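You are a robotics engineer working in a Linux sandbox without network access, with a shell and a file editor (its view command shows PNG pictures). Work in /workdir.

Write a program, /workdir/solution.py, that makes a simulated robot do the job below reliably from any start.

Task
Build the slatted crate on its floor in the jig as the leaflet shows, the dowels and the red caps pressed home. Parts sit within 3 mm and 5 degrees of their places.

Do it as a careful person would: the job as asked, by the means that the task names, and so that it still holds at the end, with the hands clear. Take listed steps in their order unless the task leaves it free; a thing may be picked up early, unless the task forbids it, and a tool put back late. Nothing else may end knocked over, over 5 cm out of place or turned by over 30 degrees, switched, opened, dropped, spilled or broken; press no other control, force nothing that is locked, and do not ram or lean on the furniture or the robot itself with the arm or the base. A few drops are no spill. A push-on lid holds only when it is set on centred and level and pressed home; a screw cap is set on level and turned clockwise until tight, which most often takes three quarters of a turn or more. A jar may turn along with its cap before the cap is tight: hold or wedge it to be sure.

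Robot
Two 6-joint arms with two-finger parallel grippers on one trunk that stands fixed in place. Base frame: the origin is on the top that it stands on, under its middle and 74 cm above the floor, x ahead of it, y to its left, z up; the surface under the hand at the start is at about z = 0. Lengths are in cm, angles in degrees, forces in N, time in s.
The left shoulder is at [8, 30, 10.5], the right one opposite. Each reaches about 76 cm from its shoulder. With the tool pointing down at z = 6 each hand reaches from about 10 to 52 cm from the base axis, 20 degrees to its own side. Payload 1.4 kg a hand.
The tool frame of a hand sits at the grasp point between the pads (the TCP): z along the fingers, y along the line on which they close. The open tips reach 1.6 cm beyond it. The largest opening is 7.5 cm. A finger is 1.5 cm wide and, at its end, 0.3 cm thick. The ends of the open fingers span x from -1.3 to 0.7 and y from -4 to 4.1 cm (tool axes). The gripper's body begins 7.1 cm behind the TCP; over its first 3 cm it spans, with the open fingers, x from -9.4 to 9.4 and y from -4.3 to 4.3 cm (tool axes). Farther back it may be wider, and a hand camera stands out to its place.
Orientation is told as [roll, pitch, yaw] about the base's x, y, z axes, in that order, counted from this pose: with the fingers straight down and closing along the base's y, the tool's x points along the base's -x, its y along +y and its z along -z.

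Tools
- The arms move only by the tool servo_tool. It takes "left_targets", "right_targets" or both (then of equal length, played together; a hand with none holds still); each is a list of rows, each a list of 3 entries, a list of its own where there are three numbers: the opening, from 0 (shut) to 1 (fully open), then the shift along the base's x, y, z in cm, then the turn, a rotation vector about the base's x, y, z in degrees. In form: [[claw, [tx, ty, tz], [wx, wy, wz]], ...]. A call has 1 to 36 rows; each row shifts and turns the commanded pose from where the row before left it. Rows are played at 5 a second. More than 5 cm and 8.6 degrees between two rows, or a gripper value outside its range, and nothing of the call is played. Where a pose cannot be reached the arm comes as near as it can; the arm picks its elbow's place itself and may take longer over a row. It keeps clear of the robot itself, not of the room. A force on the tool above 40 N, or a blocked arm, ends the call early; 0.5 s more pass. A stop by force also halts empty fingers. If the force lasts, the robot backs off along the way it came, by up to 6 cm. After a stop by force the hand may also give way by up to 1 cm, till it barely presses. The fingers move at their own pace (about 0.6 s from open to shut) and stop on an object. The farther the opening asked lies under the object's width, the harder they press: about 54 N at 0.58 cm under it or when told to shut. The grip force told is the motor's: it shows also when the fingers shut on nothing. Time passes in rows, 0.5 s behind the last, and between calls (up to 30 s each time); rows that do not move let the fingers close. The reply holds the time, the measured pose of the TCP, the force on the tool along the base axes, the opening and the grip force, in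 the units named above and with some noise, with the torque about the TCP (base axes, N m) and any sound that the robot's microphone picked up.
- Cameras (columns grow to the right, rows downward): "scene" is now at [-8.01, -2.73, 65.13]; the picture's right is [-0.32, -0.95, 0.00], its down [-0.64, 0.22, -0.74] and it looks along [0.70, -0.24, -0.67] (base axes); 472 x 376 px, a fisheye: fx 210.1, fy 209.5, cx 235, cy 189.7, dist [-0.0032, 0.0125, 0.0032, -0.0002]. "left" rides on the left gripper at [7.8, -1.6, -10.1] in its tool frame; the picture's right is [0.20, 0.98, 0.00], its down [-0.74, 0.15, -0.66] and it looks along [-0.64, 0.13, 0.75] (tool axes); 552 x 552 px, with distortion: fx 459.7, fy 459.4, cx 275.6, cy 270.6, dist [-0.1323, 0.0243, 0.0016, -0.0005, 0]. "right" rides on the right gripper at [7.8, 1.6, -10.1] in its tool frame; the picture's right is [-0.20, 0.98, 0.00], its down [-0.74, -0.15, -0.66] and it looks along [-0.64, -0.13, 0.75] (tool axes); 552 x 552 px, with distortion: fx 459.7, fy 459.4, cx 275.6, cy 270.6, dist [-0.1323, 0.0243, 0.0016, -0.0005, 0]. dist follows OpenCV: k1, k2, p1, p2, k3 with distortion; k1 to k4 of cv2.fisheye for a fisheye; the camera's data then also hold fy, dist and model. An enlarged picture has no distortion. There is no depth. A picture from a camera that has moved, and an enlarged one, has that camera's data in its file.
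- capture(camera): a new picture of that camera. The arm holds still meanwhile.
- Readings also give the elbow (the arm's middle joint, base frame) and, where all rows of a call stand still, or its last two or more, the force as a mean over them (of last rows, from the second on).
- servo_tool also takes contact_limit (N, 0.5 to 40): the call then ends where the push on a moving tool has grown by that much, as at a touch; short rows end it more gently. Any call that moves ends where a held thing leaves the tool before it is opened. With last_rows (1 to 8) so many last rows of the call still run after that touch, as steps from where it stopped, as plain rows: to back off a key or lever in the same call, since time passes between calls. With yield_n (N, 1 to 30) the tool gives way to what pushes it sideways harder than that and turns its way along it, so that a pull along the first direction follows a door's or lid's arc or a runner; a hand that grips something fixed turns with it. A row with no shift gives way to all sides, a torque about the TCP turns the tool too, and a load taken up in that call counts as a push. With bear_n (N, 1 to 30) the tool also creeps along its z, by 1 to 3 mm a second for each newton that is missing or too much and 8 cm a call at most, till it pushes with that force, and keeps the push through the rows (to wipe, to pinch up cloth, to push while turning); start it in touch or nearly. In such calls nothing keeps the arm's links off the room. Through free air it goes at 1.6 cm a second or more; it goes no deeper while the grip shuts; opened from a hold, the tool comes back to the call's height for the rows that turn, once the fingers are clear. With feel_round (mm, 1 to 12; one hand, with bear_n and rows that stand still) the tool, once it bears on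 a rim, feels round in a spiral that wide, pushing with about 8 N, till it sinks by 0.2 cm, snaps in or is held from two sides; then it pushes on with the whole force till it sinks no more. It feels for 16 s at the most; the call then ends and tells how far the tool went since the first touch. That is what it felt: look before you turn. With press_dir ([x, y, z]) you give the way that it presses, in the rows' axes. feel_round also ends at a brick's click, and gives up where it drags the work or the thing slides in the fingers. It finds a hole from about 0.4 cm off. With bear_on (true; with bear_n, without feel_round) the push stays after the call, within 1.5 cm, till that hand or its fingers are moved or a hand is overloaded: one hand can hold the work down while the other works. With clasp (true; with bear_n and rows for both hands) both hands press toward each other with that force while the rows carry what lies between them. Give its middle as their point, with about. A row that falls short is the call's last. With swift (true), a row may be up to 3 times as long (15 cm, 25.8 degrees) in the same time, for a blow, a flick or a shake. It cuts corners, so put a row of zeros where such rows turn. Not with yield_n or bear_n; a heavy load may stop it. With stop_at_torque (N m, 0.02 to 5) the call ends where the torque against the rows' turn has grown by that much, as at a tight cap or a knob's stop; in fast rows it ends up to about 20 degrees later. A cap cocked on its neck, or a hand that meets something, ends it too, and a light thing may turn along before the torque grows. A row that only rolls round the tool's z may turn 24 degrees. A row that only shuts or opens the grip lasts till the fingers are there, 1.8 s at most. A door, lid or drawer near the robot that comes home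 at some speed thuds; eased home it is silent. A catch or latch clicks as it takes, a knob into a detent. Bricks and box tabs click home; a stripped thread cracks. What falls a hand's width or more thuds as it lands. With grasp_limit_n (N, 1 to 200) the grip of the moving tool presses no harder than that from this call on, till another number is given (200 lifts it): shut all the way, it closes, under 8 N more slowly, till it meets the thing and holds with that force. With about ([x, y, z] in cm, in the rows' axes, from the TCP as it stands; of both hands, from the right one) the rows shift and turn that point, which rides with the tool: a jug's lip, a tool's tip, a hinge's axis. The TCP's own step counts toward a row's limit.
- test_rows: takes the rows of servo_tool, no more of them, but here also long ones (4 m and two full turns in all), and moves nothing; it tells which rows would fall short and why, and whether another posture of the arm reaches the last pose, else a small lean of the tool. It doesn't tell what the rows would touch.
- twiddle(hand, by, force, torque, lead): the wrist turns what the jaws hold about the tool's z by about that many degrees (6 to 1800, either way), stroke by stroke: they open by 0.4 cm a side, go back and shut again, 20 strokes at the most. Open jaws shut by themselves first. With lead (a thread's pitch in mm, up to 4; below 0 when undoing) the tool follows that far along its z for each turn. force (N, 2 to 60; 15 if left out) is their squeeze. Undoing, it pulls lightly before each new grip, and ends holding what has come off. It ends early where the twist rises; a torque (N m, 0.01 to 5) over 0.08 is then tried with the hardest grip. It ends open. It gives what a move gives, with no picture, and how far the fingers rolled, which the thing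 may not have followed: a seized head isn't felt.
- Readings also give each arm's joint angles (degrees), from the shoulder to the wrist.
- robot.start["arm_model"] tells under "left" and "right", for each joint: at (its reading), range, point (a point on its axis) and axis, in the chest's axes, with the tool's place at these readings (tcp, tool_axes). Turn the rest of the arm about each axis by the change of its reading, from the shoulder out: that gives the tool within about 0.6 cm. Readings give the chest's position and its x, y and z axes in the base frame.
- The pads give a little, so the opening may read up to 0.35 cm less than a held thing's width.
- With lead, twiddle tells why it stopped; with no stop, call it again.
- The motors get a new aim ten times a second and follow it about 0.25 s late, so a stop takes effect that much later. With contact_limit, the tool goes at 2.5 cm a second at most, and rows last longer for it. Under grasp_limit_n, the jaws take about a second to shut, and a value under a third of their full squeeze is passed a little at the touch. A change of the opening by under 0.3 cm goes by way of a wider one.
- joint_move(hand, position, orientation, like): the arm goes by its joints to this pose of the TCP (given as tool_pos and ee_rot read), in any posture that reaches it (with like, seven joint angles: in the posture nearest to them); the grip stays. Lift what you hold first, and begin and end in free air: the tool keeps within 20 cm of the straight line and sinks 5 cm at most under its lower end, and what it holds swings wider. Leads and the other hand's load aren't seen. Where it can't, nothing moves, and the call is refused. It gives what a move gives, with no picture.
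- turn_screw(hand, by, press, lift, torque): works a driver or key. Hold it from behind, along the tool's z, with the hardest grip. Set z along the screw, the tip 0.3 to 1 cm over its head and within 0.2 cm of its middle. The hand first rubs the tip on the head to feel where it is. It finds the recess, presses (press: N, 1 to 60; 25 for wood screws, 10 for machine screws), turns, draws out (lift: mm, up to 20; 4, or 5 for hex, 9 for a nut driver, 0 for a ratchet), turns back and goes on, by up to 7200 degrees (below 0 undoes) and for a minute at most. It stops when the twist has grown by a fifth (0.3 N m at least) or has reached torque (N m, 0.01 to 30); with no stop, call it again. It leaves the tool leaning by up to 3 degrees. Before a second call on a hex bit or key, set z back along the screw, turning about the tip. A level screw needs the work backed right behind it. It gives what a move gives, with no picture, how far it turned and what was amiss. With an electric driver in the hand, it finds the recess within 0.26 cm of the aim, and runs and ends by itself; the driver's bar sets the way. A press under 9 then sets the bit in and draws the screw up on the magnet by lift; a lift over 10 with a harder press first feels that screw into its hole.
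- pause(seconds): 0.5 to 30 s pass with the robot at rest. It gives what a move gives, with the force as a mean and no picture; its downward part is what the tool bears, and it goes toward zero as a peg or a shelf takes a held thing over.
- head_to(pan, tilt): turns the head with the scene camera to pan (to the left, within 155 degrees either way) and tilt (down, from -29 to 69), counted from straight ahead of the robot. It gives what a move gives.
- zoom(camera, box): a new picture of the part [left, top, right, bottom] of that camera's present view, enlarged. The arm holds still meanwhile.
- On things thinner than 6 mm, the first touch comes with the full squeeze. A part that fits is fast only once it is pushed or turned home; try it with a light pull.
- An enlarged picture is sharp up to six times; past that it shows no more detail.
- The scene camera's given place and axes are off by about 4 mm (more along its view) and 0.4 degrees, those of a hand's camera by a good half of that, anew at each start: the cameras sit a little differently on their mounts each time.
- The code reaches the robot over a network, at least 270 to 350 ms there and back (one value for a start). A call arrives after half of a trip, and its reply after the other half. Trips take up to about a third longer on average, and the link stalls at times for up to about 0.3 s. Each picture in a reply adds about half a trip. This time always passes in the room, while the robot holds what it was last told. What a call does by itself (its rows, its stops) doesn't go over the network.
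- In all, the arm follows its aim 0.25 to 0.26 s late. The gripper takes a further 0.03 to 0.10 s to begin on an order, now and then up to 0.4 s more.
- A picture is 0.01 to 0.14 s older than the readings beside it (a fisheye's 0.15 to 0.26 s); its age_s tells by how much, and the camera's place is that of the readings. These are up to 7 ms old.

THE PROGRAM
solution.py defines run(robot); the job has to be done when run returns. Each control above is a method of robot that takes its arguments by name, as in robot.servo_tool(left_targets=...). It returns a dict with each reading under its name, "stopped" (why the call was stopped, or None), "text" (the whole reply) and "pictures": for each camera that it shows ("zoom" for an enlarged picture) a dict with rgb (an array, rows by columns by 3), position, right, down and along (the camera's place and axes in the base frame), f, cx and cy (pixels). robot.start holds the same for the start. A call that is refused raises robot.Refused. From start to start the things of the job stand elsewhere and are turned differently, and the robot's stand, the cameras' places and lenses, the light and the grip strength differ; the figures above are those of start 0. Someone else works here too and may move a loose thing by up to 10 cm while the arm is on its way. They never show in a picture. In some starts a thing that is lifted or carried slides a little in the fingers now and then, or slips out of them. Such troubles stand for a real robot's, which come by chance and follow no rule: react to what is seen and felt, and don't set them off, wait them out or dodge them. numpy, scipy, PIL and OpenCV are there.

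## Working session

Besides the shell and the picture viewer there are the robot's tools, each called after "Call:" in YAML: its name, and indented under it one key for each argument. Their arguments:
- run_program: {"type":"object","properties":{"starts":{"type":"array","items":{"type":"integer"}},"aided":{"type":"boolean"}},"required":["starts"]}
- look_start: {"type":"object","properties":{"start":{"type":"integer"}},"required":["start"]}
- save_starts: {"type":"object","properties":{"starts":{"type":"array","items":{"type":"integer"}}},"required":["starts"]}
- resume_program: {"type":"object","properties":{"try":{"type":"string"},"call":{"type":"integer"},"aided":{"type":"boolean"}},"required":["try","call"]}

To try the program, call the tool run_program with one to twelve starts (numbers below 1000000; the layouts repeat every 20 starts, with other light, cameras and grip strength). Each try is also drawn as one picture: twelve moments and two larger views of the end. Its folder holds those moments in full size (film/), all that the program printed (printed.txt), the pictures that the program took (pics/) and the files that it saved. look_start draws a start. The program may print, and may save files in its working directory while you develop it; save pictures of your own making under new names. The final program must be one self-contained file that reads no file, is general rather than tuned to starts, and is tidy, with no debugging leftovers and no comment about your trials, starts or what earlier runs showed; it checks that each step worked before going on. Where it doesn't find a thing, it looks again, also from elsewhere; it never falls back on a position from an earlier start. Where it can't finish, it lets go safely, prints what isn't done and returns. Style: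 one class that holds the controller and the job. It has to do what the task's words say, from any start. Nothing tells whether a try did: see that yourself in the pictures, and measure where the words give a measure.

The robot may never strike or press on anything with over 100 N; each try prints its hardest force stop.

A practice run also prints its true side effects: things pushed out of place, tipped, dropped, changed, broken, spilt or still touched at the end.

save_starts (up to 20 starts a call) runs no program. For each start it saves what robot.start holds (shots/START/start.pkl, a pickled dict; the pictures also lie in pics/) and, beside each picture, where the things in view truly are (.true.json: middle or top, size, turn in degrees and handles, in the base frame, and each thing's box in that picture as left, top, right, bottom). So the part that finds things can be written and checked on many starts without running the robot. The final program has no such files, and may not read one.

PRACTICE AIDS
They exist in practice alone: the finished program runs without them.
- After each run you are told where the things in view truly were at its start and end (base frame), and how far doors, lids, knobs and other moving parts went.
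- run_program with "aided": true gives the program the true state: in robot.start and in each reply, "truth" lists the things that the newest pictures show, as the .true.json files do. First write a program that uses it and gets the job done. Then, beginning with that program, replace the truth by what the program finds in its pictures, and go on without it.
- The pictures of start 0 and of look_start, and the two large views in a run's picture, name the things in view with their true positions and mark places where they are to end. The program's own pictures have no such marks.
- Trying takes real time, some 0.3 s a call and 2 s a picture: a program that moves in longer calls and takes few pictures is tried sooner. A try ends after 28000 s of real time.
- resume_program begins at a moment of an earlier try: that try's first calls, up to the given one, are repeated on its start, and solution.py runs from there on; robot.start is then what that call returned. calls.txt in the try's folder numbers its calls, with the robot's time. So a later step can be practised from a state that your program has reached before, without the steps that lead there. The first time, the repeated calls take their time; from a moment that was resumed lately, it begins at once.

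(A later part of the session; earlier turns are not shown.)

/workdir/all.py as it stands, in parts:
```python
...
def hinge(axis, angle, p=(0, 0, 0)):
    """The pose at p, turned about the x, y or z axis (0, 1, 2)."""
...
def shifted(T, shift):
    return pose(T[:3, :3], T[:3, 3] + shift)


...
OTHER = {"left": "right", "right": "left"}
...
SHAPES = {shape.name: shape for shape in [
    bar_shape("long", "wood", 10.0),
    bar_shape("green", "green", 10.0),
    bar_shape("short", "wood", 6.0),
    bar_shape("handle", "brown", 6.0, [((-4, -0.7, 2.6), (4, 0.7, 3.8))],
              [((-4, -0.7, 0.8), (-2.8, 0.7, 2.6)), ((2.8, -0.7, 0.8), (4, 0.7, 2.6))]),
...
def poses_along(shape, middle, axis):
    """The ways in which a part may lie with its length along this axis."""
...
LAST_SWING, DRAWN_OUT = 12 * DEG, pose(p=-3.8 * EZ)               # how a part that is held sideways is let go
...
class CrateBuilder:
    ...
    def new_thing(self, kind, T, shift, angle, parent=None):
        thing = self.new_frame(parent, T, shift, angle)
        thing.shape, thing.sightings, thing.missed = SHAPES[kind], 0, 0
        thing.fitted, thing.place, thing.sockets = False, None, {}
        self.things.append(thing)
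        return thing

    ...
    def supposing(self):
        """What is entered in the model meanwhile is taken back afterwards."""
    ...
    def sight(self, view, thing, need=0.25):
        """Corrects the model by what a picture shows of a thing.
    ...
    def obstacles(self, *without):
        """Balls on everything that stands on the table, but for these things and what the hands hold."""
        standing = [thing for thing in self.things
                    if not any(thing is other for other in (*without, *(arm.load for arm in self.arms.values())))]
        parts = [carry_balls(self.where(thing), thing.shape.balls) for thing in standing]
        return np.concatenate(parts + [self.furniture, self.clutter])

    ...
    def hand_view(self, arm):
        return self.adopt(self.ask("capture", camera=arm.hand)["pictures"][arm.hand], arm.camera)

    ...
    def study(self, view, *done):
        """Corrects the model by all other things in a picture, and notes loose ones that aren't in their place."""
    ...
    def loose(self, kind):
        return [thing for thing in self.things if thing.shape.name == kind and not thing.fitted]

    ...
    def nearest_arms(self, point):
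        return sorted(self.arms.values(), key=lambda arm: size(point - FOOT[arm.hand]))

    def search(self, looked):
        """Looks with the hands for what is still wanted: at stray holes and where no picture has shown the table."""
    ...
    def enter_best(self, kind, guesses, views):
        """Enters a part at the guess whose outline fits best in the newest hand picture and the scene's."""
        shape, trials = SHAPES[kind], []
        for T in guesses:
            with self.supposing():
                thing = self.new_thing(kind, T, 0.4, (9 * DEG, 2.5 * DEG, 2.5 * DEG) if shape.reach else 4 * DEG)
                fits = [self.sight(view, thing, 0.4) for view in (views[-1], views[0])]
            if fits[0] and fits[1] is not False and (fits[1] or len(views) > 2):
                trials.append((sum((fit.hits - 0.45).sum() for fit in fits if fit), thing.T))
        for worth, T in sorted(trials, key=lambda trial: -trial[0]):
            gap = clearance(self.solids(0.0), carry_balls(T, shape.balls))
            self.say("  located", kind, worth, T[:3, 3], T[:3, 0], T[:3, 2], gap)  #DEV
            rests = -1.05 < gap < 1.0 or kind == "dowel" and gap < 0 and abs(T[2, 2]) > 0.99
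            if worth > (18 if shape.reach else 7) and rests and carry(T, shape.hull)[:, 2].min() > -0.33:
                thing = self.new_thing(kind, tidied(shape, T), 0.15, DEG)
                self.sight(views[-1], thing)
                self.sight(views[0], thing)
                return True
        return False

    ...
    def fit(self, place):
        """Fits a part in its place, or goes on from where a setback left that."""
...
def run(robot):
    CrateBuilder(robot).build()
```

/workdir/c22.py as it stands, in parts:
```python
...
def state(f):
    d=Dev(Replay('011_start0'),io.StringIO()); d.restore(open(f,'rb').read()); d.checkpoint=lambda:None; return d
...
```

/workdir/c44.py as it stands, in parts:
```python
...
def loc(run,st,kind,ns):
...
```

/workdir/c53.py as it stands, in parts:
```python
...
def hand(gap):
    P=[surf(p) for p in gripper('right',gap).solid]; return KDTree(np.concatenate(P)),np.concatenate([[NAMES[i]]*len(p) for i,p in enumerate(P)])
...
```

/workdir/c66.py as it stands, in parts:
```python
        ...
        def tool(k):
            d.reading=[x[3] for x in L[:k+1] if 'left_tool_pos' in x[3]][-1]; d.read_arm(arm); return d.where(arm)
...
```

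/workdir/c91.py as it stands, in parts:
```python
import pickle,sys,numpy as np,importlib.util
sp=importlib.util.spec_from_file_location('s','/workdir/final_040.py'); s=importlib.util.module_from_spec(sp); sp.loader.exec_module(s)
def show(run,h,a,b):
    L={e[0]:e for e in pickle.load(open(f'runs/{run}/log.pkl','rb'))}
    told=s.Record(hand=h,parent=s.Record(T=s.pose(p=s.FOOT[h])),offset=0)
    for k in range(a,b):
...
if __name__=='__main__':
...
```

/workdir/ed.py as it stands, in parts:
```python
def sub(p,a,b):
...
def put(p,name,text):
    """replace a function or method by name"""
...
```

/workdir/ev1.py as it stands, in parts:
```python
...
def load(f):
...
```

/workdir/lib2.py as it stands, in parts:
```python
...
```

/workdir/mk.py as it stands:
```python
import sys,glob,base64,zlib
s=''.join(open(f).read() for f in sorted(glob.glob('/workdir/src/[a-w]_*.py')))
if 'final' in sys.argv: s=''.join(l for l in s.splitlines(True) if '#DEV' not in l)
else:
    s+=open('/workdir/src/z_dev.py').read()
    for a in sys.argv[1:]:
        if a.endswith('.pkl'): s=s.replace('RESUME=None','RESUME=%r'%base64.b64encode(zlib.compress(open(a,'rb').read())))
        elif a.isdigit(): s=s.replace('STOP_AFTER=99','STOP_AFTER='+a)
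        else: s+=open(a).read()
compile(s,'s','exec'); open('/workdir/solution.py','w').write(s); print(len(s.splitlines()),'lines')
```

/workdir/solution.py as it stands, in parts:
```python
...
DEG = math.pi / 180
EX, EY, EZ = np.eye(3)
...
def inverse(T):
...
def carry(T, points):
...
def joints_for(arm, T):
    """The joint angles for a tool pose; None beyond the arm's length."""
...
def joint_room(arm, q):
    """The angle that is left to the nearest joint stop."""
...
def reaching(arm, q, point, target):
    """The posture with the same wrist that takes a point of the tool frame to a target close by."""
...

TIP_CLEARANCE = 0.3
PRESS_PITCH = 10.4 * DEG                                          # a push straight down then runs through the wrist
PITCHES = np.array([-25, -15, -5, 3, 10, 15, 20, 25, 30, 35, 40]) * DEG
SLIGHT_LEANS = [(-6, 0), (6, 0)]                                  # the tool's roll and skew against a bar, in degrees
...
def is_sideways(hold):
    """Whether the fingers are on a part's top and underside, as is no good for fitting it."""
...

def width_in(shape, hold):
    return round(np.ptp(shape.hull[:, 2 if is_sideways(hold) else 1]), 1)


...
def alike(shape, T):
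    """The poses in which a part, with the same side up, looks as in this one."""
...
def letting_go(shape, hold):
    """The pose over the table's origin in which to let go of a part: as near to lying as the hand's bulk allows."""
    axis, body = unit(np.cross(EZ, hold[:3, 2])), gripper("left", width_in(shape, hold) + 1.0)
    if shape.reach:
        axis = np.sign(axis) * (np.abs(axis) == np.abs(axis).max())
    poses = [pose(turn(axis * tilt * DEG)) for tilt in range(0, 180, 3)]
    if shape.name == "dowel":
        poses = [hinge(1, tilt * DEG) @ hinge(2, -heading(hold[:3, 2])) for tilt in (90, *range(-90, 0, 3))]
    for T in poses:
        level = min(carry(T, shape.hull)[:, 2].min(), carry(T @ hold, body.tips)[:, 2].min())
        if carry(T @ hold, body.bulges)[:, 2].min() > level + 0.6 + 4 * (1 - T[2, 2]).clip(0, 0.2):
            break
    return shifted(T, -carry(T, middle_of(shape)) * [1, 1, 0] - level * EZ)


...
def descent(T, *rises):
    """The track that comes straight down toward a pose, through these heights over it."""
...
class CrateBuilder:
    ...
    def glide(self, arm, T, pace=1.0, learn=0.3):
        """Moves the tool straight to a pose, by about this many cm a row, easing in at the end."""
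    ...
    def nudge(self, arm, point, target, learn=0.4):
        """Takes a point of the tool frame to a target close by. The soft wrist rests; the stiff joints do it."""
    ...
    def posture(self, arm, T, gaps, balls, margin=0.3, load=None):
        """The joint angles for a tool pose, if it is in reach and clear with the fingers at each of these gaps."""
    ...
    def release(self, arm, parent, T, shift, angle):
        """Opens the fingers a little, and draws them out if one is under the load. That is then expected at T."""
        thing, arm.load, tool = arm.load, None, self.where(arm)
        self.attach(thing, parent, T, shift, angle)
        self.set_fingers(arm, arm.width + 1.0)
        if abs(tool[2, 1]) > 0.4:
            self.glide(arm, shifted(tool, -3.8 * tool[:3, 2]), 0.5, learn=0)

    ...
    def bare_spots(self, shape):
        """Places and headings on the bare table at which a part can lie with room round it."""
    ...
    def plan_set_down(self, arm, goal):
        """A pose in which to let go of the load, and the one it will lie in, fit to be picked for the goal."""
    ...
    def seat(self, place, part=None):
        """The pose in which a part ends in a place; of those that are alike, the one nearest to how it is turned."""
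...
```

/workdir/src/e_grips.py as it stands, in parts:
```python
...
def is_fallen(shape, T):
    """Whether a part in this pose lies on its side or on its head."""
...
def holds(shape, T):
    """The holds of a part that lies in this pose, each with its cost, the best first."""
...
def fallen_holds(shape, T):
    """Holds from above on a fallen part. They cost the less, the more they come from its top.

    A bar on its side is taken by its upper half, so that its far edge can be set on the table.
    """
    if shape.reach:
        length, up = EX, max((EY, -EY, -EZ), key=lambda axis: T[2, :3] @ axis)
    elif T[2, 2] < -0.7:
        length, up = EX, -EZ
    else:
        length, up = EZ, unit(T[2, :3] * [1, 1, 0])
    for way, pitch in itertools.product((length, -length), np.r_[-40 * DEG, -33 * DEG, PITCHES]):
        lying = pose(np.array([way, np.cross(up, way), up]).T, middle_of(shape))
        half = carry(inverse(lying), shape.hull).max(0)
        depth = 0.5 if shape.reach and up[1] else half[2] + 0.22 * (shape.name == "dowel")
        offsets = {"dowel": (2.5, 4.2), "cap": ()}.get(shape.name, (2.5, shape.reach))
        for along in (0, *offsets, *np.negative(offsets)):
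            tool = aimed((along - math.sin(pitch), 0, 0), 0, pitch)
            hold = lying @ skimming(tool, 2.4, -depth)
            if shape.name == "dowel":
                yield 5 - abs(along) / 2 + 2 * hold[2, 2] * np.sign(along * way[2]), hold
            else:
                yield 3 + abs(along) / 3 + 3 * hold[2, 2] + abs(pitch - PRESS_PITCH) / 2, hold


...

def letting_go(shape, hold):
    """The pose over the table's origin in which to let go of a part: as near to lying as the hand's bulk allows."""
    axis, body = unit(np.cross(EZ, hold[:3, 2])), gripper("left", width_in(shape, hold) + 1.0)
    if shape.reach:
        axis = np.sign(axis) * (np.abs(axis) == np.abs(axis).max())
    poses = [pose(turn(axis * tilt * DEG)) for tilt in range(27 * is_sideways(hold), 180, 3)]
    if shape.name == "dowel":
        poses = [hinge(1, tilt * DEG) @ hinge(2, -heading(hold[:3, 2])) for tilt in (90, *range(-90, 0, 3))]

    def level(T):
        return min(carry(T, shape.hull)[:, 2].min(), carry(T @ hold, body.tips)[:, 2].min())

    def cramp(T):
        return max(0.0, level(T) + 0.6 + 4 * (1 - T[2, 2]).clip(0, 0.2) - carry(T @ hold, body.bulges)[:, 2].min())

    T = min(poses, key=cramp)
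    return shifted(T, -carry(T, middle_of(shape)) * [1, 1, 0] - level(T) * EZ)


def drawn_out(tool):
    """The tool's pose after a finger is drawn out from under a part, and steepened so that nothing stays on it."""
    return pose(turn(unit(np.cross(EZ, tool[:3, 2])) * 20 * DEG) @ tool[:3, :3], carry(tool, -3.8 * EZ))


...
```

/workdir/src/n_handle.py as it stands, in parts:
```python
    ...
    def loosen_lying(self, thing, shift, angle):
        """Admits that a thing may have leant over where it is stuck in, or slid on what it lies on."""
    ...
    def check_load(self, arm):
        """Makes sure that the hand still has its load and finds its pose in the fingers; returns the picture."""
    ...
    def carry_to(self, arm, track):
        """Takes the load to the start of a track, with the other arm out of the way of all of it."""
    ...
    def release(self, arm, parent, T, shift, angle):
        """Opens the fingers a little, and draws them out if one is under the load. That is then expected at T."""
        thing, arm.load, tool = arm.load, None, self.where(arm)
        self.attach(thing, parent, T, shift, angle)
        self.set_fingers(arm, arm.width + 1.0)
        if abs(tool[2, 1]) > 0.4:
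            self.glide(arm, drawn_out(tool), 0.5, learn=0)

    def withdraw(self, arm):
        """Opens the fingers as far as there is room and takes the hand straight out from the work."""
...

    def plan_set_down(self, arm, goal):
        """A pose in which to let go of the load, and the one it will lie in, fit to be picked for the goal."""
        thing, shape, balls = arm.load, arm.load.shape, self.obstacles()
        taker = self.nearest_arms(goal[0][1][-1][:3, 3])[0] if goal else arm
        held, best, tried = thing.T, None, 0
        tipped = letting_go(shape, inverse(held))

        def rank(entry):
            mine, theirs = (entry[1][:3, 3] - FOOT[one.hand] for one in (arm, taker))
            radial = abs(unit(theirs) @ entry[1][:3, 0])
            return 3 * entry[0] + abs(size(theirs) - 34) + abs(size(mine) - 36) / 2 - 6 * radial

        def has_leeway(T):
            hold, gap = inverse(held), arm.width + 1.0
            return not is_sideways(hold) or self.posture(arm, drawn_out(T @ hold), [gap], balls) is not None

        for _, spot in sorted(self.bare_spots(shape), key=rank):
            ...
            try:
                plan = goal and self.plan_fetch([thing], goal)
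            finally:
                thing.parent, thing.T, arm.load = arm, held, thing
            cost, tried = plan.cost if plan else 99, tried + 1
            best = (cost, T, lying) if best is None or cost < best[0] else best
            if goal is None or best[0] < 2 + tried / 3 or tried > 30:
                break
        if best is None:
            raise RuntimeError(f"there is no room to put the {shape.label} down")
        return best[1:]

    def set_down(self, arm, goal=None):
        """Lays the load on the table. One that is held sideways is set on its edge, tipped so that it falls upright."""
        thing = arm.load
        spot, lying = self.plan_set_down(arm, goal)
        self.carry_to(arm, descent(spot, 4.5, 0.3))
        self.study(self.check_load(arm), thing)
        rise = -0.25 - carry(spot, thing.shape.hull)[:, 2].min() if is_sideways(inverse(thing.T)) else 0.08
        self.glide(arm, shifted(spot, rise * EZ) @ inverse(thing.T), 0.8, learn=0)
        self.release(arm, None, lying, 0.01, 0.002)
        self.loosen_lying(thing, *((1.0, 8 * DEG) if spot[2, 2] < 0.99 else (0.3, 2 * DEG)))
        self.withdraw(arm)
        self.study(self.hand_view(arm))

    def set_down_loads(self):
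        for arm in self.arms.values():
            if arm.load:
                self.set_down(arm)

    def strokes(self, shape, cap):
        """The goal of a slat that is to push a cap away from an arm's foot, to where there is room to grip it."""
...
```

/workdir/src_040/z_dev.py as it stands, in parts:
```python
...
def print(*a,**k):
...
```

```bash
cd /workdir && grep -E "pick |located|SETB" runs/043_start1110/log.txt | cut -c1-160 | tail -n +2 | head -16; python c91.py 043_start1110 right 106 117 | cut -c1-120;  python c91.py 043_start1110 right 152 157 | cut -c1-120; echo; grep -E "pick |located|SETB" runs/043_start1113/log.txt | cut -c1-160 | head -8;  grep -E "pick " runs/043_start1105/log.txt runs/043_start1108/log.txt | grep "gap 6" | cut -c20-180 | head -6; cat vv.py | head -8
```

```text
101   located handle 5.2875885777413965 [ 12.5 -65.8   2. ] [0.  1.  0.1] [-0.9 -0.   0.3] 0.030961299005073495
101   located handle -0.34824366591596245 [ 12.1 -66.    2.3] [0.  1.  0.2] [ 1.  -0.1  0.1] 0.42203316534091895
101   located handle -3.847302372801522 [ 12.2 -66.    2.5] [0.1 1.  0.2] [ 1.  -0.1  0.1] 0.45951280588664056
103   located handle 34.36722375480978 [ 11.9 -66.    1.4] [-0.  1.  0.] [-1.  -0.  -0.2] 0.581897268907629
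103 pick right handle [ 11.9 -66.    1.3] cost 3.1 gap 6.6 at [ 0.2 -1.5  1.5] pitch/roll [  9.7 -10. ] q [-89.  22. 100.  48.  82.   3.]
118 pick right handle [  9.  -66.    0.8] cost 0.7 gap 4.4 at [ 0.2 -0.   1.2] pitch/roll [10. -0.] q [-84.  23. 100.  53.  82. -61.]
121 SETBACK the handle isn't where it was @ get fetch pick check_lying
125   located handle 38.16070567363534 [  7.9 -67.9   1.3] [-0.9  0.4 -0. ] [-0.4 -0.9 -0.2] 0.551222771595573
125 pick right handle [  7.9 -67.9   1.3] cost 3.4 gap 6.6 at [ 0.1 -1.5  1.5] pitch/roll [ 3.2 -9.5] q [-86.  41.  71.  75.  84. -63.]
141 pick right handle [  9.  -63.    0.8] cost 1.0 gap 4.4 at [0.3 0.  1.3] pitch/roll [15. -0.] q [-86.  15. 111.  48.  78. -63.]
144 SETBACK the handle isn't where it was @ get fetch pick check_lying
148   located handle 23.27873598321696 [  8.2 -64.6   1.4] [ 0.9 -0.4 -0. ] [0.4 0.9 0.2] 0.5624489230366875
148 pick right handle [  8.2 -64.6   1.4] cost 3.4 gap 6.6 at [-0.1 -1.5  1.5] pitch/roll [ 2.6 -9. ] q [-83.  27.  92.  67.  84. -59.]
155 SETBACK the fingers didn't close on the handle @ get fetch pick grip
162   located handle 22.711580534254345 [  8.8 -63.4   1.3] [ 0.9 -0.4 -0. ] [0.4 0.9 0.2] 0.623653093279804
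162 pick right handle [  8.8 -63.4   1.3] cost 3.5 gap 6.6 at [ 0.3 -1.6  1.5] pitch/roll [-14.8  -9. ] q [-75.  35.  85.  77.  97. -51.]
106 crate h [10.4, -65.9, 1.1] 99 tcp [9.61, -66.49, 5.83] el 75 F 0.9 6.61 [-88  20  96  52  82   4] [30.1, 22.9, 22.9]
108 crate h [10.4, -65.9, 1.1] 99 tcp [9.67, -66.54, 3.13] el 75 F -0.1 6.61 [-88  21 100  46  82   4] [27.4, 20.2, 20.2
109 crate h [10.4, -65.9, 1.1] 99 tcp [9.66, -66.54, 3.11] el 75 F 0.2 4.48 [-88  21 100  46  82   4] [27.4, 20.2, 20.2]
110 crate h [10.5, -65.9, 7.3] 99 tcp [9.83, -66.49, 9.45] el 75 F -2.5 4.48 [-88  19  89  60  82   4] [33.6, 26.5, 26.5
112 crate h [9.0, -65.8, 7.3] 28 tcp [8.93, -65.0, 8.93] el 25 F 2.0 4.48 [-64  -8 154 -25 123 -67] [20.0, 16.3, 16.3]
114 crate h [8.8, -65.9, 2.6] 27 tcp [8.49, -65.13, 4.12] el 24 F 4.1 4.48 [-65   6 159 -46 123 -67] [14.8, 11.3, 11.3]
115 crate h [7.4, -69.2, 1.1] 99 tcp [8.44, -65.23, 4.47] el 23 F 1.9 5.6 [-65   6 159 -47 123 -68] [14.8, 11.4, 11.4]
116 crate h [7.4, -69.2, 1.1] 99 tcp [9.16, -62.03, 5.66] el 43 F -2.7 5.6 [-65 -10 146   3 115 -57] [23.0, 17.4, 17.4]
153 crate h [7.7, -65.9, 1.1] 99 tcp [7.44, -63.7, 4.25] el 82 F 1.2 6.61 [-84  26  91  68  84 -60] [28.2, 20.9, 20.9]
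154 crate h [8.3, -64.6, 1.2] 92 tcp [7.44, -63.71, 4.13] el 82 F -0.2 1.49 [-84  26  91  68  84 -60] [28.1, 20.8, 20.8]
155 crate h [8.3, -64.6, 1.2] 92 tcp [7.44, -63.72, 4.14] el 82 F 1.3 1.49 [-84  26  91  68  84 -60] [28.1, 20.8, 20.8]
156 crate h [8.2, -64.7, 1.1] 99 tcp [7.43, -63.72, 4.17] el 82 F 0.3 2.48 [-84  26  91  68  84 -60] [28.2, 20.9, 20.9]

80 pick left handle [51.9 -6.1  0.8] cost 2.1 gap 4.4 at [-0.6 -0.   1.2] pitch/roll [35.  0.] q [ 42.  53.  56.  40. 105.  24.]
113   located handle 17.424890630829633 [17.9 65.9  1.4] [-0.  1. -0.] [-1.  -0.  -0.2] 0.6477264308087066
113   located handle 6.145006939070099 [17.8 65.3  2. ] [ 0.  1. -0.] [1.  0.  0.2] 0.9092873080458389
113   located handle 6.084895962696836 [17.8 65.2  2. ] [ 0.  1. -0.] [1.  0.  0.2] 0.973224566959345
113   located handle 5.797986574487154 [17.8 65.2  2. ] [ 0.  1. -0.] [1.  0.  0.2] 0.9967028315982241
115   located handle 16.667545132836896 [18.  66.   1.3] [ 0. -1. -0.] [-1.  -0.  -0.1] 0.48475252774742683
115   located handle 16.565870613497466 [18.  66.   1.2] [ 0. -1. -0.] [-1.  -0.  -0.1] 0.3779024656367719
115   located handle 9.493959807140945 [17.9 66.1  1.6] [ 0.   1.  -0.1] [-1.  -0.  -0.2] 0.3136219254208693
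log.txt:108 pick right handle [ 12.  -65.8   1.4] cost 3.1 gap 6.6 at [-0.2  1.5  1.5] pitch/roll [10.8 -9.7] q [-91.  21. 101.  47.  81.   1.]
log.txt:131 pick right handle [  8.4 -67.9   1.4] cost 3.4 gap 6.6 at [ 0.1 -1.5  1.5] pitch/roll [ 3.1 -9.4] q [-87.  42.  70.  76.  84. -65.]
log.txt:173 pick right handle [ 12.1 -65.9   1.2] cost 3.1 gap 6.6 at [-0.2  1.5  1.5] pitch/roll [ 9.9 -9.4] q [-90.  22. 100.  48.  82.   2.]
log.txt:195 pick right handle [  8.5 -67.6   1.3] cost 3.4 gap 6.6 at [-0.1  1.5  1.5] pitch/roll [ 3.1 -9.5] q [-87.  41.  72.  75.  84. -65.]
log.txt:241 pick right handle [ 12.1 -65.9   1.4] cost 3.1 gap 6.6 at [-0.2  1.5  1.5] pitch/roll [  9.6 -10.2] q [-91.  23.  99.  49.  81.   0.]
log.txt:263 pick right handle [  8.2 -67.6   1.3] cost 3.4 gap 6.6 at [-0.1  1.5  1.5] pitch/roll [ 3.3 -9.4] q [-88.  40.  72.  75.  84. -65.]
# vv.py RUN n1 n2 ... [kind=cap] [half=70] [raw] : logged views with fitted marks
from lib2 import *
def vv(run,ns,kind=None,half=70,raw=False,cols=3,size=500,out='/workdir/v/a.png'):
    d=rundir(run); V={v[0]:v for v in pickle.load(open(d+'/views.pkl','rb'))}; fs=picfiles(d); ims=[]
    for n in ns:
        _,k,c,F=V[n]; view=make_view(loadpic(fs[k+len(fs)-1-max(v[1] for v in V.values()) if "000_" not in sorted(glob.glob(fs[0].rsplit("/",1)[0]+"/*"))[0] else k])); H,W=view.rgb.shape[:2]
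        c0=np.array([W/2,H/2]); h=max(W,H)/2
        if kind:
```

```bash
cd /workdir && grep -E "^(10[5-9]|11[0-9]|15[0-5]) .* v " runs/043_start1110/log.txt | cut -c1-110; grep -E "^(10[5-9]|11[0-9]|12[0-9]|13[0-2]) .* v " runs/043_start1113/log.txt | cut -c1-60
```

```text
105     v 105 r  | d16[0,-1,0] d17[0,-1,0] d18[0,-1,0] d19[0,-1,0]
107     v 107 r  | d16[0,-1,0] d17[0,-1,0] d18[0,-1,0] d19[0,-1,0]
113     v 113 r h20:48 | d16[0,-1,0] d17[0,-1,0] d18[0,-1,0] d19[0,-1,0] h20[0,-2,-1]
118     v 118 r h20:24X109 | d16[0,-1,0] d17[0,-1,0] d18[0,-1,0] d19[0,-1,0]
150     v 150 r  | d16[0,-1,0] d17[0,-1,0] d18[0,-1,0] d19[0,-1,0]
152     v 152 r  | d16[0,-1,0] d17[0,-1,0] d18[0,-1,0] d19[0,-1,0]
109     v 109 s f0:77 g7:79 g8:78 l9:84 l10:81 l11:83 c12:85
111     v 111 l g8:76 l10:87 l15:78 | d16[-1,0,0] d17[-1,0,0
113     v 113 l g8:76 l9:79 l10:77 l15:83 | d16[-1,0,0] d17[
115     v 115 l g8:78 l15:85 | d16[-1,0,0] d17[-1,0,0] d18[0
117     v 117 s f0:83 g7:80 g8:80 l9:83 l10:81 l11:83 c12:86
119     v 119 l g8:77 l10:87 l15:80 | d16[-1,0,0] d17[-1,0,0
121     v 121 l g8:77 l9:79 l10:77 l15:83 | d16[-1,0,0] d17[
123     v 123 l g8:77 l10:78 l15:82 | d16[-1,0,0] d17[-1,0,0
125     v 125 l g8:77 l15:74 | d16[-1,0,0] d17[-1,0,0] d18[0
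127     v 127 l  | d16[-1,0,0] d17[-1,0,0] d18[0,0,0] d19[0,
```

```bash
cd /workdir && grep -n "def poses_along" -A22 src/d_map.py; grep -n "def tidied" -A12 src/*.py | cut -d- -f3-; grep -E "^(11[6-9]) .* v " runs/043_start1105/log.txt | cut -c1-110; python vv.py 043_start1110 113 size=420 cols=1 >/dev/null; cp v/a.png v/b1.png; python vv.py 043_start1105 119 size=420 cols=1 >/dev/null; cp v/a.png v/b2.png; python vv.py 043_start1108 125 size=420 cols=1 > /dev/null; python -c "
import cv2,numpy as np
cv2.imwrite('/workdir/v/a.png',np.hstack([cv2.imread('/workdir/v/'+f) for f in ('b1.png','b2.png','a.png')]))"; cat c44.py | head -12
```

```text
277:def poses_along(shape, middle, axis):
278-    """The ways in which a part may lie with its length along this axis."""
279-    slope = hinge(2, heading(axis), middle) @ hinge(1, -math.asin(axis[2]))
280-    if shape.name == "cap":
281-        tilts = (90, 45) if middle[2] > 3 else (90,)
282-        ways = [hinge(2, k * 45 * DEG, middle) @ hinge(1, tilt * DEG) for tilt in tilts for k in range(8)]
283-        return [T @ pose(p=-0.9 * EZ) for T in [pose(p=middle), hinge(0, math.pi, middle)] + ways]
284-    if shape.name == "dowel":
285-        return [slope @ hinge(1, 90 * DEG) @ pose(p=-DOWEL_LENGTH / 2 * EZ)]
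286-    rolls = (0, -30, 30, -65, 65, -95, 95) if shape.name == "handle" else (0, -30, 30, -60, 60, 90)
287-    return [slope @ hinge(0, roll * DEG) for roll in rolls]
288-
289-
290-def tidied(shape, T):
291-    """Of the poses in which a part looks the same, the most upright one; flat on the table if it is nearly so."""
292-    if T[2, 2] < 0 and shape.name not in ("handle", "cap"):
293-        T = turned_over(shape, T)
294-    if not shape.reach:
295-        T = T @ hinge(2, heading(T[2, :2]))
296-    up = max((*T[:3, :3].T, *-T[:3, :3].T), key=lambda axis: axis[2])
297-    flat = pose(turn(np.cross(up, EZ)) @ T[:3, :3], T[:3, 3])
298-    flat = shifted(flat, -carry(flat, shape.hull)[:, 2].min() * EZ)
299-    return flat if np.abs(carry(flat - T, shape.hull)).max() < 0.35 else T
src/d_map.py:290:def tidied(shape, T):
    """Of the poses in which a part looks the same, the most upright one; flat on the table if it is nearly so."""
    if T[2, 2] < 0 and shape.name not in ("handle", "cap"):
        T = turned_over(shape, T)
    if not shape.reach:
        T = T @ hinge(2, heading(T[2, :2]))
    up = max((*T[:3, :3].T, *-T[:3, :3].T), key=lambda axis: axis[2])
    flat = pose(turn(np.cross(up, EZ)) @ T[:3, :3], T[:3, 3])
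    flat = shifted(flat, -carry(flat, shape.hull)[:, 2].min() * EZ)
    return flat if np.abs(carry(flat - T, shape.hull)).max() < 0.35 else T

119     v 119 r h20:48 | d15[1,0,0] d16[1,0,0] d17[1,0,0] d18[1,0,0] h20[1,1,-2]
from c22 import *
def at(d,run,n,L={}):
    if run not in L: r=rundir(run); L[run]=({e[0]:e for e in pickle.load(open(r+'/log.pkl','rb'))},{v[0]:v for v in pickle.load(open(r+'/views.pkl','rb'))},picfiles(r))
    log,V,fs=L[run]; d.n=n
    d.reading=next(log[m][3] for m in range(n,-1,-1) if 'left_tool_pos' in log[m][3])
    for a in d.arms.values(): d.read_arm(a)
    _,k,c,F=V[n]; d.truth=log[n][3].get('truth')
    return d.adopt(loadpic(fs[k+len(fs)-1-max(v[1] for v in V.values()) if "000_" not in sorted(glob.glob(fs[0].rsplit("/",1)[0]+"/*"))[0] else k]),d.head.camera if c=='scene' else d.arms[c].camera)
def loc(run,st,kind,ns):
    d=state(rundir(run)+f'/state{st}.pkl'); d.out=sys.stdout
    for a in d.arms.values():
        if a.load: d.attach(a.load,None,d.where(a.load),0,0); a.load.missed=LOST; a.load=None
```

View /workdir/v/a.png

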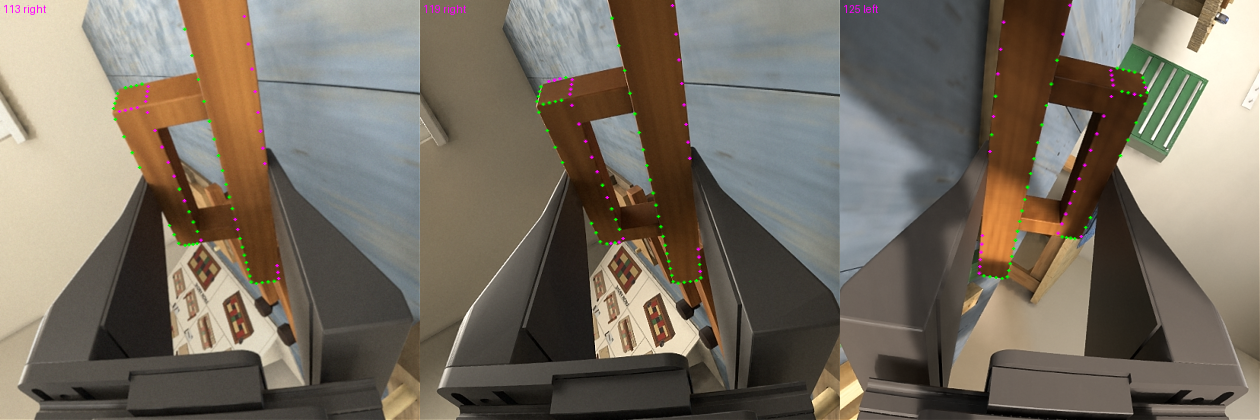

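```bash
cd /workdir && cat > p92.py <<'E'
from ed import *
put('e_','drawn_out','')
sub('e_','TIP_CLEARANCE = 0.3\n','TIP_CLEARANCE = 0.3\nDRAWN_OUT = -3.5 * EZ                                             # takes a finger out from under a part\n')
sub('e_','range(27 * is_sideways(hold), 180, 3)','range(0, 180, 3)')
sub('e_','depth = 0.5 if','depth = 0.4 if')
sub('n_','self.glide(arm, drawn_out(tool), 0.5, learn=0)','self.nudge(arm, EZ, carry(tool, EZ + DRAWN_OUT), 0)')
sub('n_','''            hold, gap = inverse(held), arm.width + 1.0
            return not is_sideways(hold) or self.posture(arm, drawn_out(T @ hold), [gap], balls) is not None
''','''            tool = T @ inverse(held)
            q = joints_for(arm, tool) if is_underhand(tool) else None
            return q is None or joint_room(arm, reaching(arm, q, EZ, carry(tool, EZ + DRAWN_OUT))) > 3 * DEG
''')
sub('n_','if abs(tool[2, 1]) > 0.4:','if is_underhand(tool):')
sub('e_','''def width_in(''','''def is_underhand(tool):
    """Whether the tool is rolled so far that one finger is under its load."""
    return abs(tool[2, 1]) > 0.4


def width_in(''')
E
python p92.py; cat c22.py | head -20; cat > c93.py <<'E'
from c22 import *
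import time
np.set_printoptions(precision=1,suppress=True,linewidth=200)
for f in ('043_start1113/state132','042_start1108/state118'):
    d=state('runs/'+f+'.pkl'); d.out=sys.stdout
    arm=next(a for a in d.arms.values() if a.load); thing=arm.load; shape=thing.shape
    place=next(p for p in d.todo if p.kind=='handle'); depth=place.mouth-place.level
    goal=[(0,descent(T, depth + 1.2, max(depth - 2, 0.15))) for T in alike(shape, d.seat(place))]
    print(f,arm.hand,'tilt',math.acos(letting_go(shape,inverse(thing.T))[2,2])/DEG,len(d.bare_spots(shape)))
    t=time.time()
    try:
        spot,lying=d.plan_set_down(arm,goal); print(spot[:3,3],joints_for(arm,spot@inverse(thing.T))/DEG)
    except RuntimeError as e: print(e)
    print(time.time()-t, sorted({(int(s[0,3]),int(s[1,3])) for c,s in d.bare_spots(shape) if s[1,3]>-20}))
E
python mk.py >/dev/null; python c93.py; cp final_040.py solution.py
```

```text
from rp import *
def top(d):
    k=3; im=np.full((90*k,190*k,3),255,np.uint8); px=lambda p:(int((95-p[1])*k),int((75-p[0])*k))
    for p in d.unsafe: cv2.circle(im,px(p),2,(200,200,200),-1)
    for B,c in ((d.obstacles(),(0,120,0)),(d.furniture[d.furniture[:,2]<5],(0,0,0)),(d.clutter,(255,0,0)),(d.clutter[d.clutter[:,2]>5],(0,0,255))):
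        for p in B: cv2.circle(im,px(p),1,c,-1)
    return im
def state(f):
    d=Dev(Replay('011_start0'),io.StringIO()); d.restore(open(f,'rb').read()); d.checkpoint=lambda:None; return d
if __name__=='__main__': sheet([top(state(f)) for f in sys.argv[1:]],cols=4,size=340,labels=sys.argv[1:])
043_start1113/state132 left tilt 24.000000000000004 339
there is no room to put the handle down
0.16612029075622559 [(9, -9), (9, -6), (9, -3), (9, 0), (9, 3), (9, 6), (9, 9), (12, -9), (12, -6), (12, -3), (12, 0), (12, 3), (12, 6), (12, 9), (15, -12), (15, 0), (15, 3), (15, 6), (15, 48), (18, -15), (18, 0), (18, 45), (18, 48), (18, 51), (18, 54), (18, 57), (18, 60), (18, 63), (18, 66), (21, 60), (21, 63), (21, 66), (24, -3), (27, 6), (48, -9), (48, -6), (51, -18), (51, -15), (51, -12), (51, -9), (51, -6), (51, -3), (51, 0), (51, 3), (51, 6), (54, -18), (54, -15), (54, -12), (54, -9), (54, -6), (54, -3), (54, 0), (54, 3), (54, 6), (54, 27)]
042_start1108/state118 left tilt 33.0 391Traceback (most recent call last):
  File "/workdir/c93.py", line 12, in <module>
    spot,lying=d.plan_set_down(arm,goal); print(spot[:3,3],joints_for(arm,spot@inverse(thing.T))/DEG)
               ~~~~~~~~~~~~~~~^^^^^^^^^^
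  File "/workdir/all.py", line 2202, in plan_set_down
    plan = goal and self.plan_fetch([thing], goal)
                    ~~~~~~~~~~~~~~~^^^^^^^^^^^^^^^
  File "/workdir/src/z_dev.py", line 75, in g
    t=time.time(); r=f(self,*a,**k)
                     ~^^^^^^^^^^^^^
  File "/workdir/all.py", line 1981, in plan_fetch
    pick = self.plan_pick(arm, thing, hold, scene, least - cost - place[0])
  File "/workdir/all.py", line 1946, in plan_pick
    if lift is not None and all(self.allows(arm, U, gap, scene.spare) for U in (T, above, lift)):
                            ~~~^^^^^^^^^^^^^^^^^^^^^^^^^^^^^^^^^^^^^^^^^^^^^^^^^^^^^^^^^^^^^^^^^
  File "/workdir/all.py", line 1946, in <genexpr>
    if lift is not None and all(self.allows(arm, U, gap, scene.spare) for U in (T, above, lift)):
                                ~~~~~~~~~~~^^^^^^^^^^^^^^^^^^^^^^^^^^
  File "/workdir/all.py", line 1472, in allows
    answer = self.ask("test_rows", **{arm.hand + "_targets": [row]})["text"]
             ~~~~~~~~^^^^^^^^^^^^^^^^^^^^^^^^^^^^^^^^^^^^^^^^^^^^^^^
  File "/workdir/src/z_dev.py", line 21, in ask
    r=super().ask(control,**kw); self.n+=1; self.log.append((self.n,control,kw,self.strip(r),None)); self.npic+=len(r.get('pictures',{}))
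  File "/workdir/all.py", line 1431, in ask
    reply = getattr(self.robot, control)(**arguments)
  File "/workdir/rp.py", line 12, in f
    if s.k+1>=len(s.L) or s.k>=s.stop or s.L[s.k+1][1]!=control: raise End(s.k,control)
                                                                 ^^^^^^^^^^^^^^^^^^^^^^
rp.End: (0, 'test_rows')
```

```bash
cd /workdir && cat > p93.py <<'E'
from ed import *
sub('e_','def letting_go(shape, hold):','def letting_go(shape, hold, least_tilt):')
sub('e_','range(0, 180, 3)','range(least_tilt, 180, 3)')
sub('n_','''    def plan_set_down(self, arm, goal):
        """A pose in which to let go of the load, and the one it will lie in, fit to be picked for the goal."""
        thing, shape, balls = arm.load, arm.load.shape, self.obstacles()
        taker = self.nearest_arms(goal[0][1][-1][:3, 3])[0] if goal else arm
        held, best, tried = thing.T, None, 0
        tipped = letting_go(shape, inverse(held))
''','''    def plan_set_down(self, arm, goal, least_tilt):
        """A pose in which to let go of the load, and the one it will lie in, fit to be picked for the goal; or None."""
        thing, shape, balls = arm.load, arm.load.shape, self.obstacles()
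        taker = self.nearest_arms(goal[0][1][-1][:3, 3])[0] if goal else arm
        held, best, tried = thing.T, None, 0
        tipped = letting_go(shape, inverse(held), least_tilt)
        if shape.reach and is_fallen(shape, tipped):
            taker = self.arms[OTHER[arm.hand]]
''')
sub('n_','''        if best is None:
            raise RuntimeError(f"there is no room to put the {shape.label} down")
        return best[1:]
''','''        return best and best[1:]
''')
put('n_','set_down','''    def set_down(self, arm, goal=None):
        """Lays the load on the table.

        One that is held sideways is set on its edge so that it falls upright, or else left for the other arm to do so.
        """
        thing, sideways = arm.load, is_sideways(inverse(arm.load.T))
        plans = (self.plan_set_down(arm, goal, tilt) for tilt in ((0, 42, 90) if sideways else (0,)))
        spot, lying = next(filter(None, plans), (None, None))
        if spot is None:
            raise RuntimeError(f"there is no room to put the {thing.shape.label} down")
        self.carry_to(arm, descent(spot, 4.5, 0.3))
        self.study(self.check_load(arm), thing)
        rise = -0.25 - carry(spot, thing.shape.hull)[:, 2].min() if sideways else 0.08
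        self.glide(arm, shifted(spot, rise * EZ) @ inverse(thing.T), 0.8, learn=0)
        self.release(arm, None, lying, 0.01, 0.002)
        self.loosen_lying(thing, *((1.0, 8 * DEG) if spot[2, 2] < 0.99 else (0.3, 2 * DEG)))
        self.withdraw(arm)
        self.study(self.hand_view(arm))
''')
E
python p93.py; cat > c93.py <<'E'
from c22 import *
import time,re
from multiprocessing import Pool
np.set_printoptions(precision=0,suppress=True,linewidth=200)
def one(run):
    f=min(glob.glob(run+'/state*.pkl'),key=lambda f:int(re.findall(r'\d+',f)[-1])); out=[run[5:]]
    d=state(f); d.allows=lambda *a:True
    for kind in ('handle','long','short'):
        for arm in d.arms.values():
            thing=d.loose(kind)[0]; shape=thing.shape; T0=thing.T
            hold=holds(shape,hinge(0,math.pi/2))[0][1]; thing.parent,thing.T,arm.load=arm,inverse(hold),thing; arm.width=width_in(shape,hold)
            for tilt in (0,42,90):
                p=d.plan_set_down(arm,None,tilt)
                if p: break
            q=p and joints_for(arm,p[0]@hold)/DEG
            out.append(f"{kind[0]}{arm.hand[0]}:{round(math.acos(p[0][2,2])/DEG) if p else None}({q[2]:.0f},{q[4]:.0f})" if p else 'NONE')
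            thing.parent,thing.T,arm.load=None,T0,None
    return ' '.join(out)
runs={int(r.split('start')[1])%20:r for r in sorted(glob.glob('runs/03[0-6]_*')) if len(glob.glob(r+'/state*.pkl'))>18}
with Pool(4) as P: print('\n'.join(P.map(one,list(runs.values()))))
E
python c93.py
```

```text
multiprocessing.pool.RemoteTraceback: 
"""
Traceback (most recent call last):
  File "/workdir/c93.py", line 13, in one
    p=d.plan_set_down(arm,None,tilt)
  File "/workdir/all.py", line 2194, in plan_set_down
    for _, spot in sorted(self.bare_spots(shape), key=rank):
                          ~~~~~~~~~~~~~~~^^^^^^^
  File "/workdir/all.py", line 2167, in bare_spots
    taken = KDTree(np.r_[balls[balls[:, 2] < 8, :2], self.unsafe[:, :2]])
                                                     ~~~~~~~~~~~^^^^^^^
TypeError: 'NoneType' object is not subscriptable
"""

The above exception was the direct cause of the following exception:

Traceback (most recent call last):
  File "/workdir/c93.py", line 20, in <module>
    with Pool(4) as P: print('\n'.join(P.map(one,list(runs.values()))))
                                       ~~~~~^^^^^^^^^^^^^^^^^^^^^^^^^
TypeError: 'NoneType' object is not subscriptable
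```

```bash
cd /workdir && python - <<'E'
s=open('c93.py').read()
s=s.replace("""f=min(glob.glob(run+'/state*.pkl'),key=lambda f:int(re.findall(r'\\d+',f)[-1])); out=[run[5:]]
    d=state(f); d.allows=lambda *a:True
    for kind in ('handle','long','short'):
""","""out=[run[5:]]; txt=open(run+'/log.txt').read()
    for kind in ('handle','long','short'):
        m=re.search(r"(\\d+) fit \\[\\('"+kind,txt)
        if not m: continue
        d=state(run+f'/state{m[1]}.pkl'); d.allows=lambda *a:True
""")
open('c93.py','w').write(s)
E
python c93.py 2>&1 | tail -22
```

```text
034_start701 hl:24(97,26) hr:24(140,148) ll:36(136,58) lr:36(81,143) sl:36(155,130) sr:36(81,143)
036_start803 hl:24(95,25) hr:24(148,144) ll:42(152,59) lr:36(84,144) sl:36(140,45) sr:36(84,144)
036_start804 hl:24(98,26) hr:24(146,124) ll:36(95,68) lr:36(120,129) sl:36(97,37) sr:36(82,144)
036_start806 hl:24(97,26) hr:24(120,155) ll:36(86,40) lr:36(82,143) sl:36(85,39) sr:36(82,143)
034_start708 hl:24(110,25) hr:24(94,153) ll:36(116,39) lr:36(81,143) sl:36(86,40) sr:36(81,143)
034_start709 hl:24(109,25) hr:24(118,142) ll:36(94,37) lr:36(86,141) sl:36(85,40) sr:36(86,141)
036_start811 hl:24(95,26) hr:24(108,155) ll:36(61,75) lr:36(85,145) sl:36(112,35) sr:36(85,145)
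034_start712 hl:24(108,24) hr:24(71,156) ll:36(141,36) lr:36(45,133) sl:36(138,39) sr:36(87,142)
036_start814 hl:24(108,25) hr:24(121,154) ll:36(101,37) lr:36(81,144) sl:36(84,40) sr:36(81,144)
036_start815 hl:24(89,27) hr:24(131,148) ll:36(111,35) lr:36(114,146) sl:36(111,35) sr:36(114,146)
036_start818 hl:24(97,25) hr:24(145,144) ll:36(138,53) lr:36(83,143) sl:36(141,45) sr:36(83,143)
034_start719 hl:24(106,26) hr:24(87,154) ll:36(127,40) lr:36(81,143) sl:36(83,41) sr:36(81,143)
034_start707 hl:24(89,30) hr:24(148,147) ll:36(111,37) lr:36(87,142) sl:36(84,41) sr:36(87,142)
034_start713 hl:24(107,25) hr:24(148,135) ll:36(115,37) lr:36(80,143) sl:36(84,40) sr:36(80,143)
034_start717 hl:24(112,25) hr:24(114,157) ll:42(95,40) lr:36(87,141) sl:36(88,39) sr:36(87,141)
036_start800 hl:24(106,24) hr:24(64,156) ll:36(138,94) lr:36(82,143) sl:36(126,39) sr:36(82,143)
036_start802 hl:24(109,24) hr:24(95,152) ll:42(91,42) lr:36(117,145) sl:36(95,37) sr:36(82,144)
036_start805 hl:24(109,24) hr:24(96,156) ll:42(100,43) lr:36(77,63) sl:36(109,35) sr:36(154,115)
036_start810 hl:24(108,24) hr:24(93,152) ll:36(101,36) lr:36(136,136) sl:36(109,34) sr:36(83,143)
036_start816 hl:24(110,24) hr:24(111,157) ll:36(89,38) lr:36(83,143) sl:36(95,36) sr:36(83,143)
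```

```bash
cd /workdir && sed -n 12,40p c44.py; grep -n "def likely_axes" -A22 src/d_map.py | cut -d- -f2-; grep -E "^(14[4-9]|15[5-9]|16[0-2]) .* v " runs/043_start1110/log.txt | cut -c1-20 | tr '\n' ';'
```

```text
        if a.load: d.attach(a.load,None,d.where(a.load),0,0); a.load.missed=LOST; a.load=None
    t=[t for t in d.things if t.missed>=LOST][0]; last=d.where(t); d.forget(t); centre=last[:3,3]*[1,1,0]; views=[]
    cov=KDTree(np.r_[d.unsafe[:,:2],d.clutter[:,:2]])
    for n in ns:
        views.append(CrateBuilder.study(d,at(d,run,n))); t0=time.time(); G=d.guess_poses(kind,centre,18,views,cov)
        d.say('guesses',[(g[0][:3,3],len(g)) for g in G],round(time.time()-t0,1))
        if len(views)>1 and d.enter_best(kind,sum(G,[last]),views): d.say('OK',d.things[-1].T[:3,3],d.things[-1].T[2,:3]*57,[x['centre'] for x in d.truth if KIND.get(x['name'])==kind],round(time.time()-t0,1)); break
if __name__=='__main__':
    loc('018_start205',782,'long',[785,797,807]); loc('018_start218',492,'long',[498,501])
248:def likely_axes(votes, shape):
    """The middles and directions, in a grid of half centimetres, of the rods that gather most votes."""
    chance, cells = np.random.default_rng(0), np.argwhere(votes > 0.45 * max(votes.max(), 1))
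    if len(cells) < 2:
        return []
    span = np.ptp(shape.hull, axis=0).max()
    rod = np.linspace(1 - span, span - 1, round(span) + 1)[:, None]
    first, second = cells[chance.integers(len(cells), size=(2, 6000))] + chance.uniform(-0.5, 0.5, (2, 6000, 3))
    middles, axes = (first + second) / 2, unit(first - second)
    smooth = ndimage.gaussian_filter(votes, 0.4 * np.ptp(shape.hull[:, 1]), mode="nearest")

    def gathered(middles, axes):
        points = middles[:, None] + rod * axes[:, None]
        return ndimage.map_coordinates(smooth, points.T, order=1, mode="grid-constant", cval=-2).mean(0)

    scores, found = gathered(middles, axes), []
    for _ in range(3):
        middle, axis = middles[scores.argmax()], axes[scores.argmax()]
        for step in (3, 2, 1, 0.5):
            near = middle + chance.normal(0, step / 2, (400, 3)) + chance.normal(0, step, (400, 1)) * axis
            turned = unit(axis + chance.normal(0, step / 2 / span, (400, 3)))
            near[0], turned[0] = middle, axis
            best = gathered(near, turned).argmax()
146     v 146 s s11:;148     v 148 r s15:;160     v 160 s d16:;162     v 162 r s15:;
```

```bash
cd /workdir && cat > p94.py <<'E'
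from ed import *
sub('o_','''        shape, trials = SHAPES[kind], []
        for T in guesses:
            with self.supposing():
                thing = self.new_thing(kind, T, 0.4, (9 * DEG, 2.5 * DEG, 2.5 * DEG) if shape.reach else 4 * DEG)
                fits = [self.sight(view, thing, 0.4) for view in (views[-1], views[0])]
            if fits[0] and fits[1] is not False and (fits[1] or len(views) > 2):
                trials.append((sum((fit.hits - 0.45).sum() for fit in fits if fit), thing.T))
        for worth, T in sorted(trials, key=lambda trial: -trial[0]):
''','''        shape, trials = SHAPES[kind], []

        def try_poses(poses):
            for T in poses:
                with self.supposing():
                    thing = self.new_thing(kind, T, 0.4, (9 * DEG, 2.5 * DEG, 2.5 * DEG) if shape.reach else 4 * DEG)
                    fits = [self.sight(view, thing, 0.4) for view in (views[-1], views[0])]
                if fits[0] and fits[1] is not False and (fits[1] or len(views) > 2):
                    trials.append((sum((fit.hits - 0.45).sum() for fit in fits if fit), thing.T))
            trials.sort(key=lambda trial: -trial[0])

        try_poses(guesses)
        if trials and shape.reach:
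            try_poses(poses_along(shape, trials[0][1][:3, 3], trials[0][1][:3, 0]))
        for worth, T in trials:
''')
E
cat > c94.py <<'E'
from c44 import *
loc('043_start1110',144,'handle',[146,148]); print(); loc('043_start1110',155,'handle',[160,162]); print(); loc('043_start1110',121,'handle',[123,125])
E
python c94.py 2>&1 | cut -c1-170 | tail -22; python p94.py; echo ======;  python c94.py 2>&1 | cut -c1-170 | tail -22
```

```text
146 guesses [(array([ 18.1, -70.8,   0.5]), 7), (array([ 14.3, -72.1,   0.5]), 7), (array([ 15.8, -67.9,   0.5]), 7)] 0.4
148 guesses [(array([ 11.1, -66.5,   0.8]), 1), (array([  9.2, -65.1,   1.9]), 7), (array([ 13. , -65.4,   5.1]), 7), (array([  8.1, -64.6,   1.4]), 7)] 0.5
148   located handle 23.27873598321696 [  8.2 -64.6   1.4] [ 0.9 -0.4 -0. ] [0.4 0.9 0.2] 0.5624489230366875
148 OK [  8.2 -64.6   1.4] [ -0.4 -56.3   8.9] [[57.3, -31.6, 2.3], [7.7, -65.9, 1.1]] 2.1
Traceback (most recent call last):
  File "/workdir/c94.py", line 2, in <module>
    loc('043_start1110',144,'handle',[146,148]); print(); loc('043_start1110',155,'handle',[160,162]); print(); loc('043_start1110',121,'handle',[123,125])
                                                 ~~~~~^^
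  File "/workdir/src/z_dev.py", line 10, in print
    if not str(a[0]).startswith('Setback'): _print(*a,**k)
               ~^^^
IndexError: tuple index out of range
======
146 guesses [(array([ 18.1, -70.8,   0.5]), 7), (array([ 14.3, -72.1,   0.5]), 7), (array([ 15.8, -67.9,   0.5]), 7)] 0.3
148 guesses [(array([ 11.1, -66.5,   0.8]), 1), (array([  9.2, -65.1,   1.9]), 7), (array([ 13. , -65.4,   5.1]), 7), (array([  8.1, -64.6,   1.4]), 7)] 0.5
148   located handle 27.192023409033567 [  8.2 -64.6   1.3] [ 0.9 -0.4  0. ] [-0.4 -0.9 -0.2] 0.5617287977483562
148 OK [  8.3 -64.6   1.3] [ 0.2 56.2 -9.4] [[57.3, -31.6, 2.3], [7.7, -65.9, 1.1]] 2.5
Traceback (most recent call last):
  File "/workdir/c94.py", line 2, in <module>
    loc('043_start1110',144,'handle',[146,148]); print(); loc('043_start1110',155,'handle',[160,162]); print(); loc('043_start1110',121,'handle',[123,125])
                                                 ~~~~~^^
  File "/workdir/src/z_dev.py", line 10, in print
    if not str(a[0]).startswith('Setback'): _print(*a,**k)
               ~^^^
IndexError: tuple index out of range
```

```bash
cd /workdir && sed -i 's/print();//g' c94.py && python c94.py 2>&1 | grep -E "OK|Error" | cut -c1-170; python mk.py e14.py
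```

```text
148 OK [  8.3 -64.6   1.3] [ 0.2 56.2 -9.4] [[57.3, -31.6, 2.3], [7.7, -65.9, 1.1]] 2.7
162 OK [  8.8 -63.4   1.3] [ 0.2 56.2 -9.4] [[57.3, -31.6, 2.3], [8.2, -64.7, 1.1]] 2.6
125 OK [  7.9 -67.9   1.3] [ -0.2 -56.2  -9.4] [[57.3, -31.6, 2.3], [7.4, -69.2, 1.1]] 2.6
2964 lines
```

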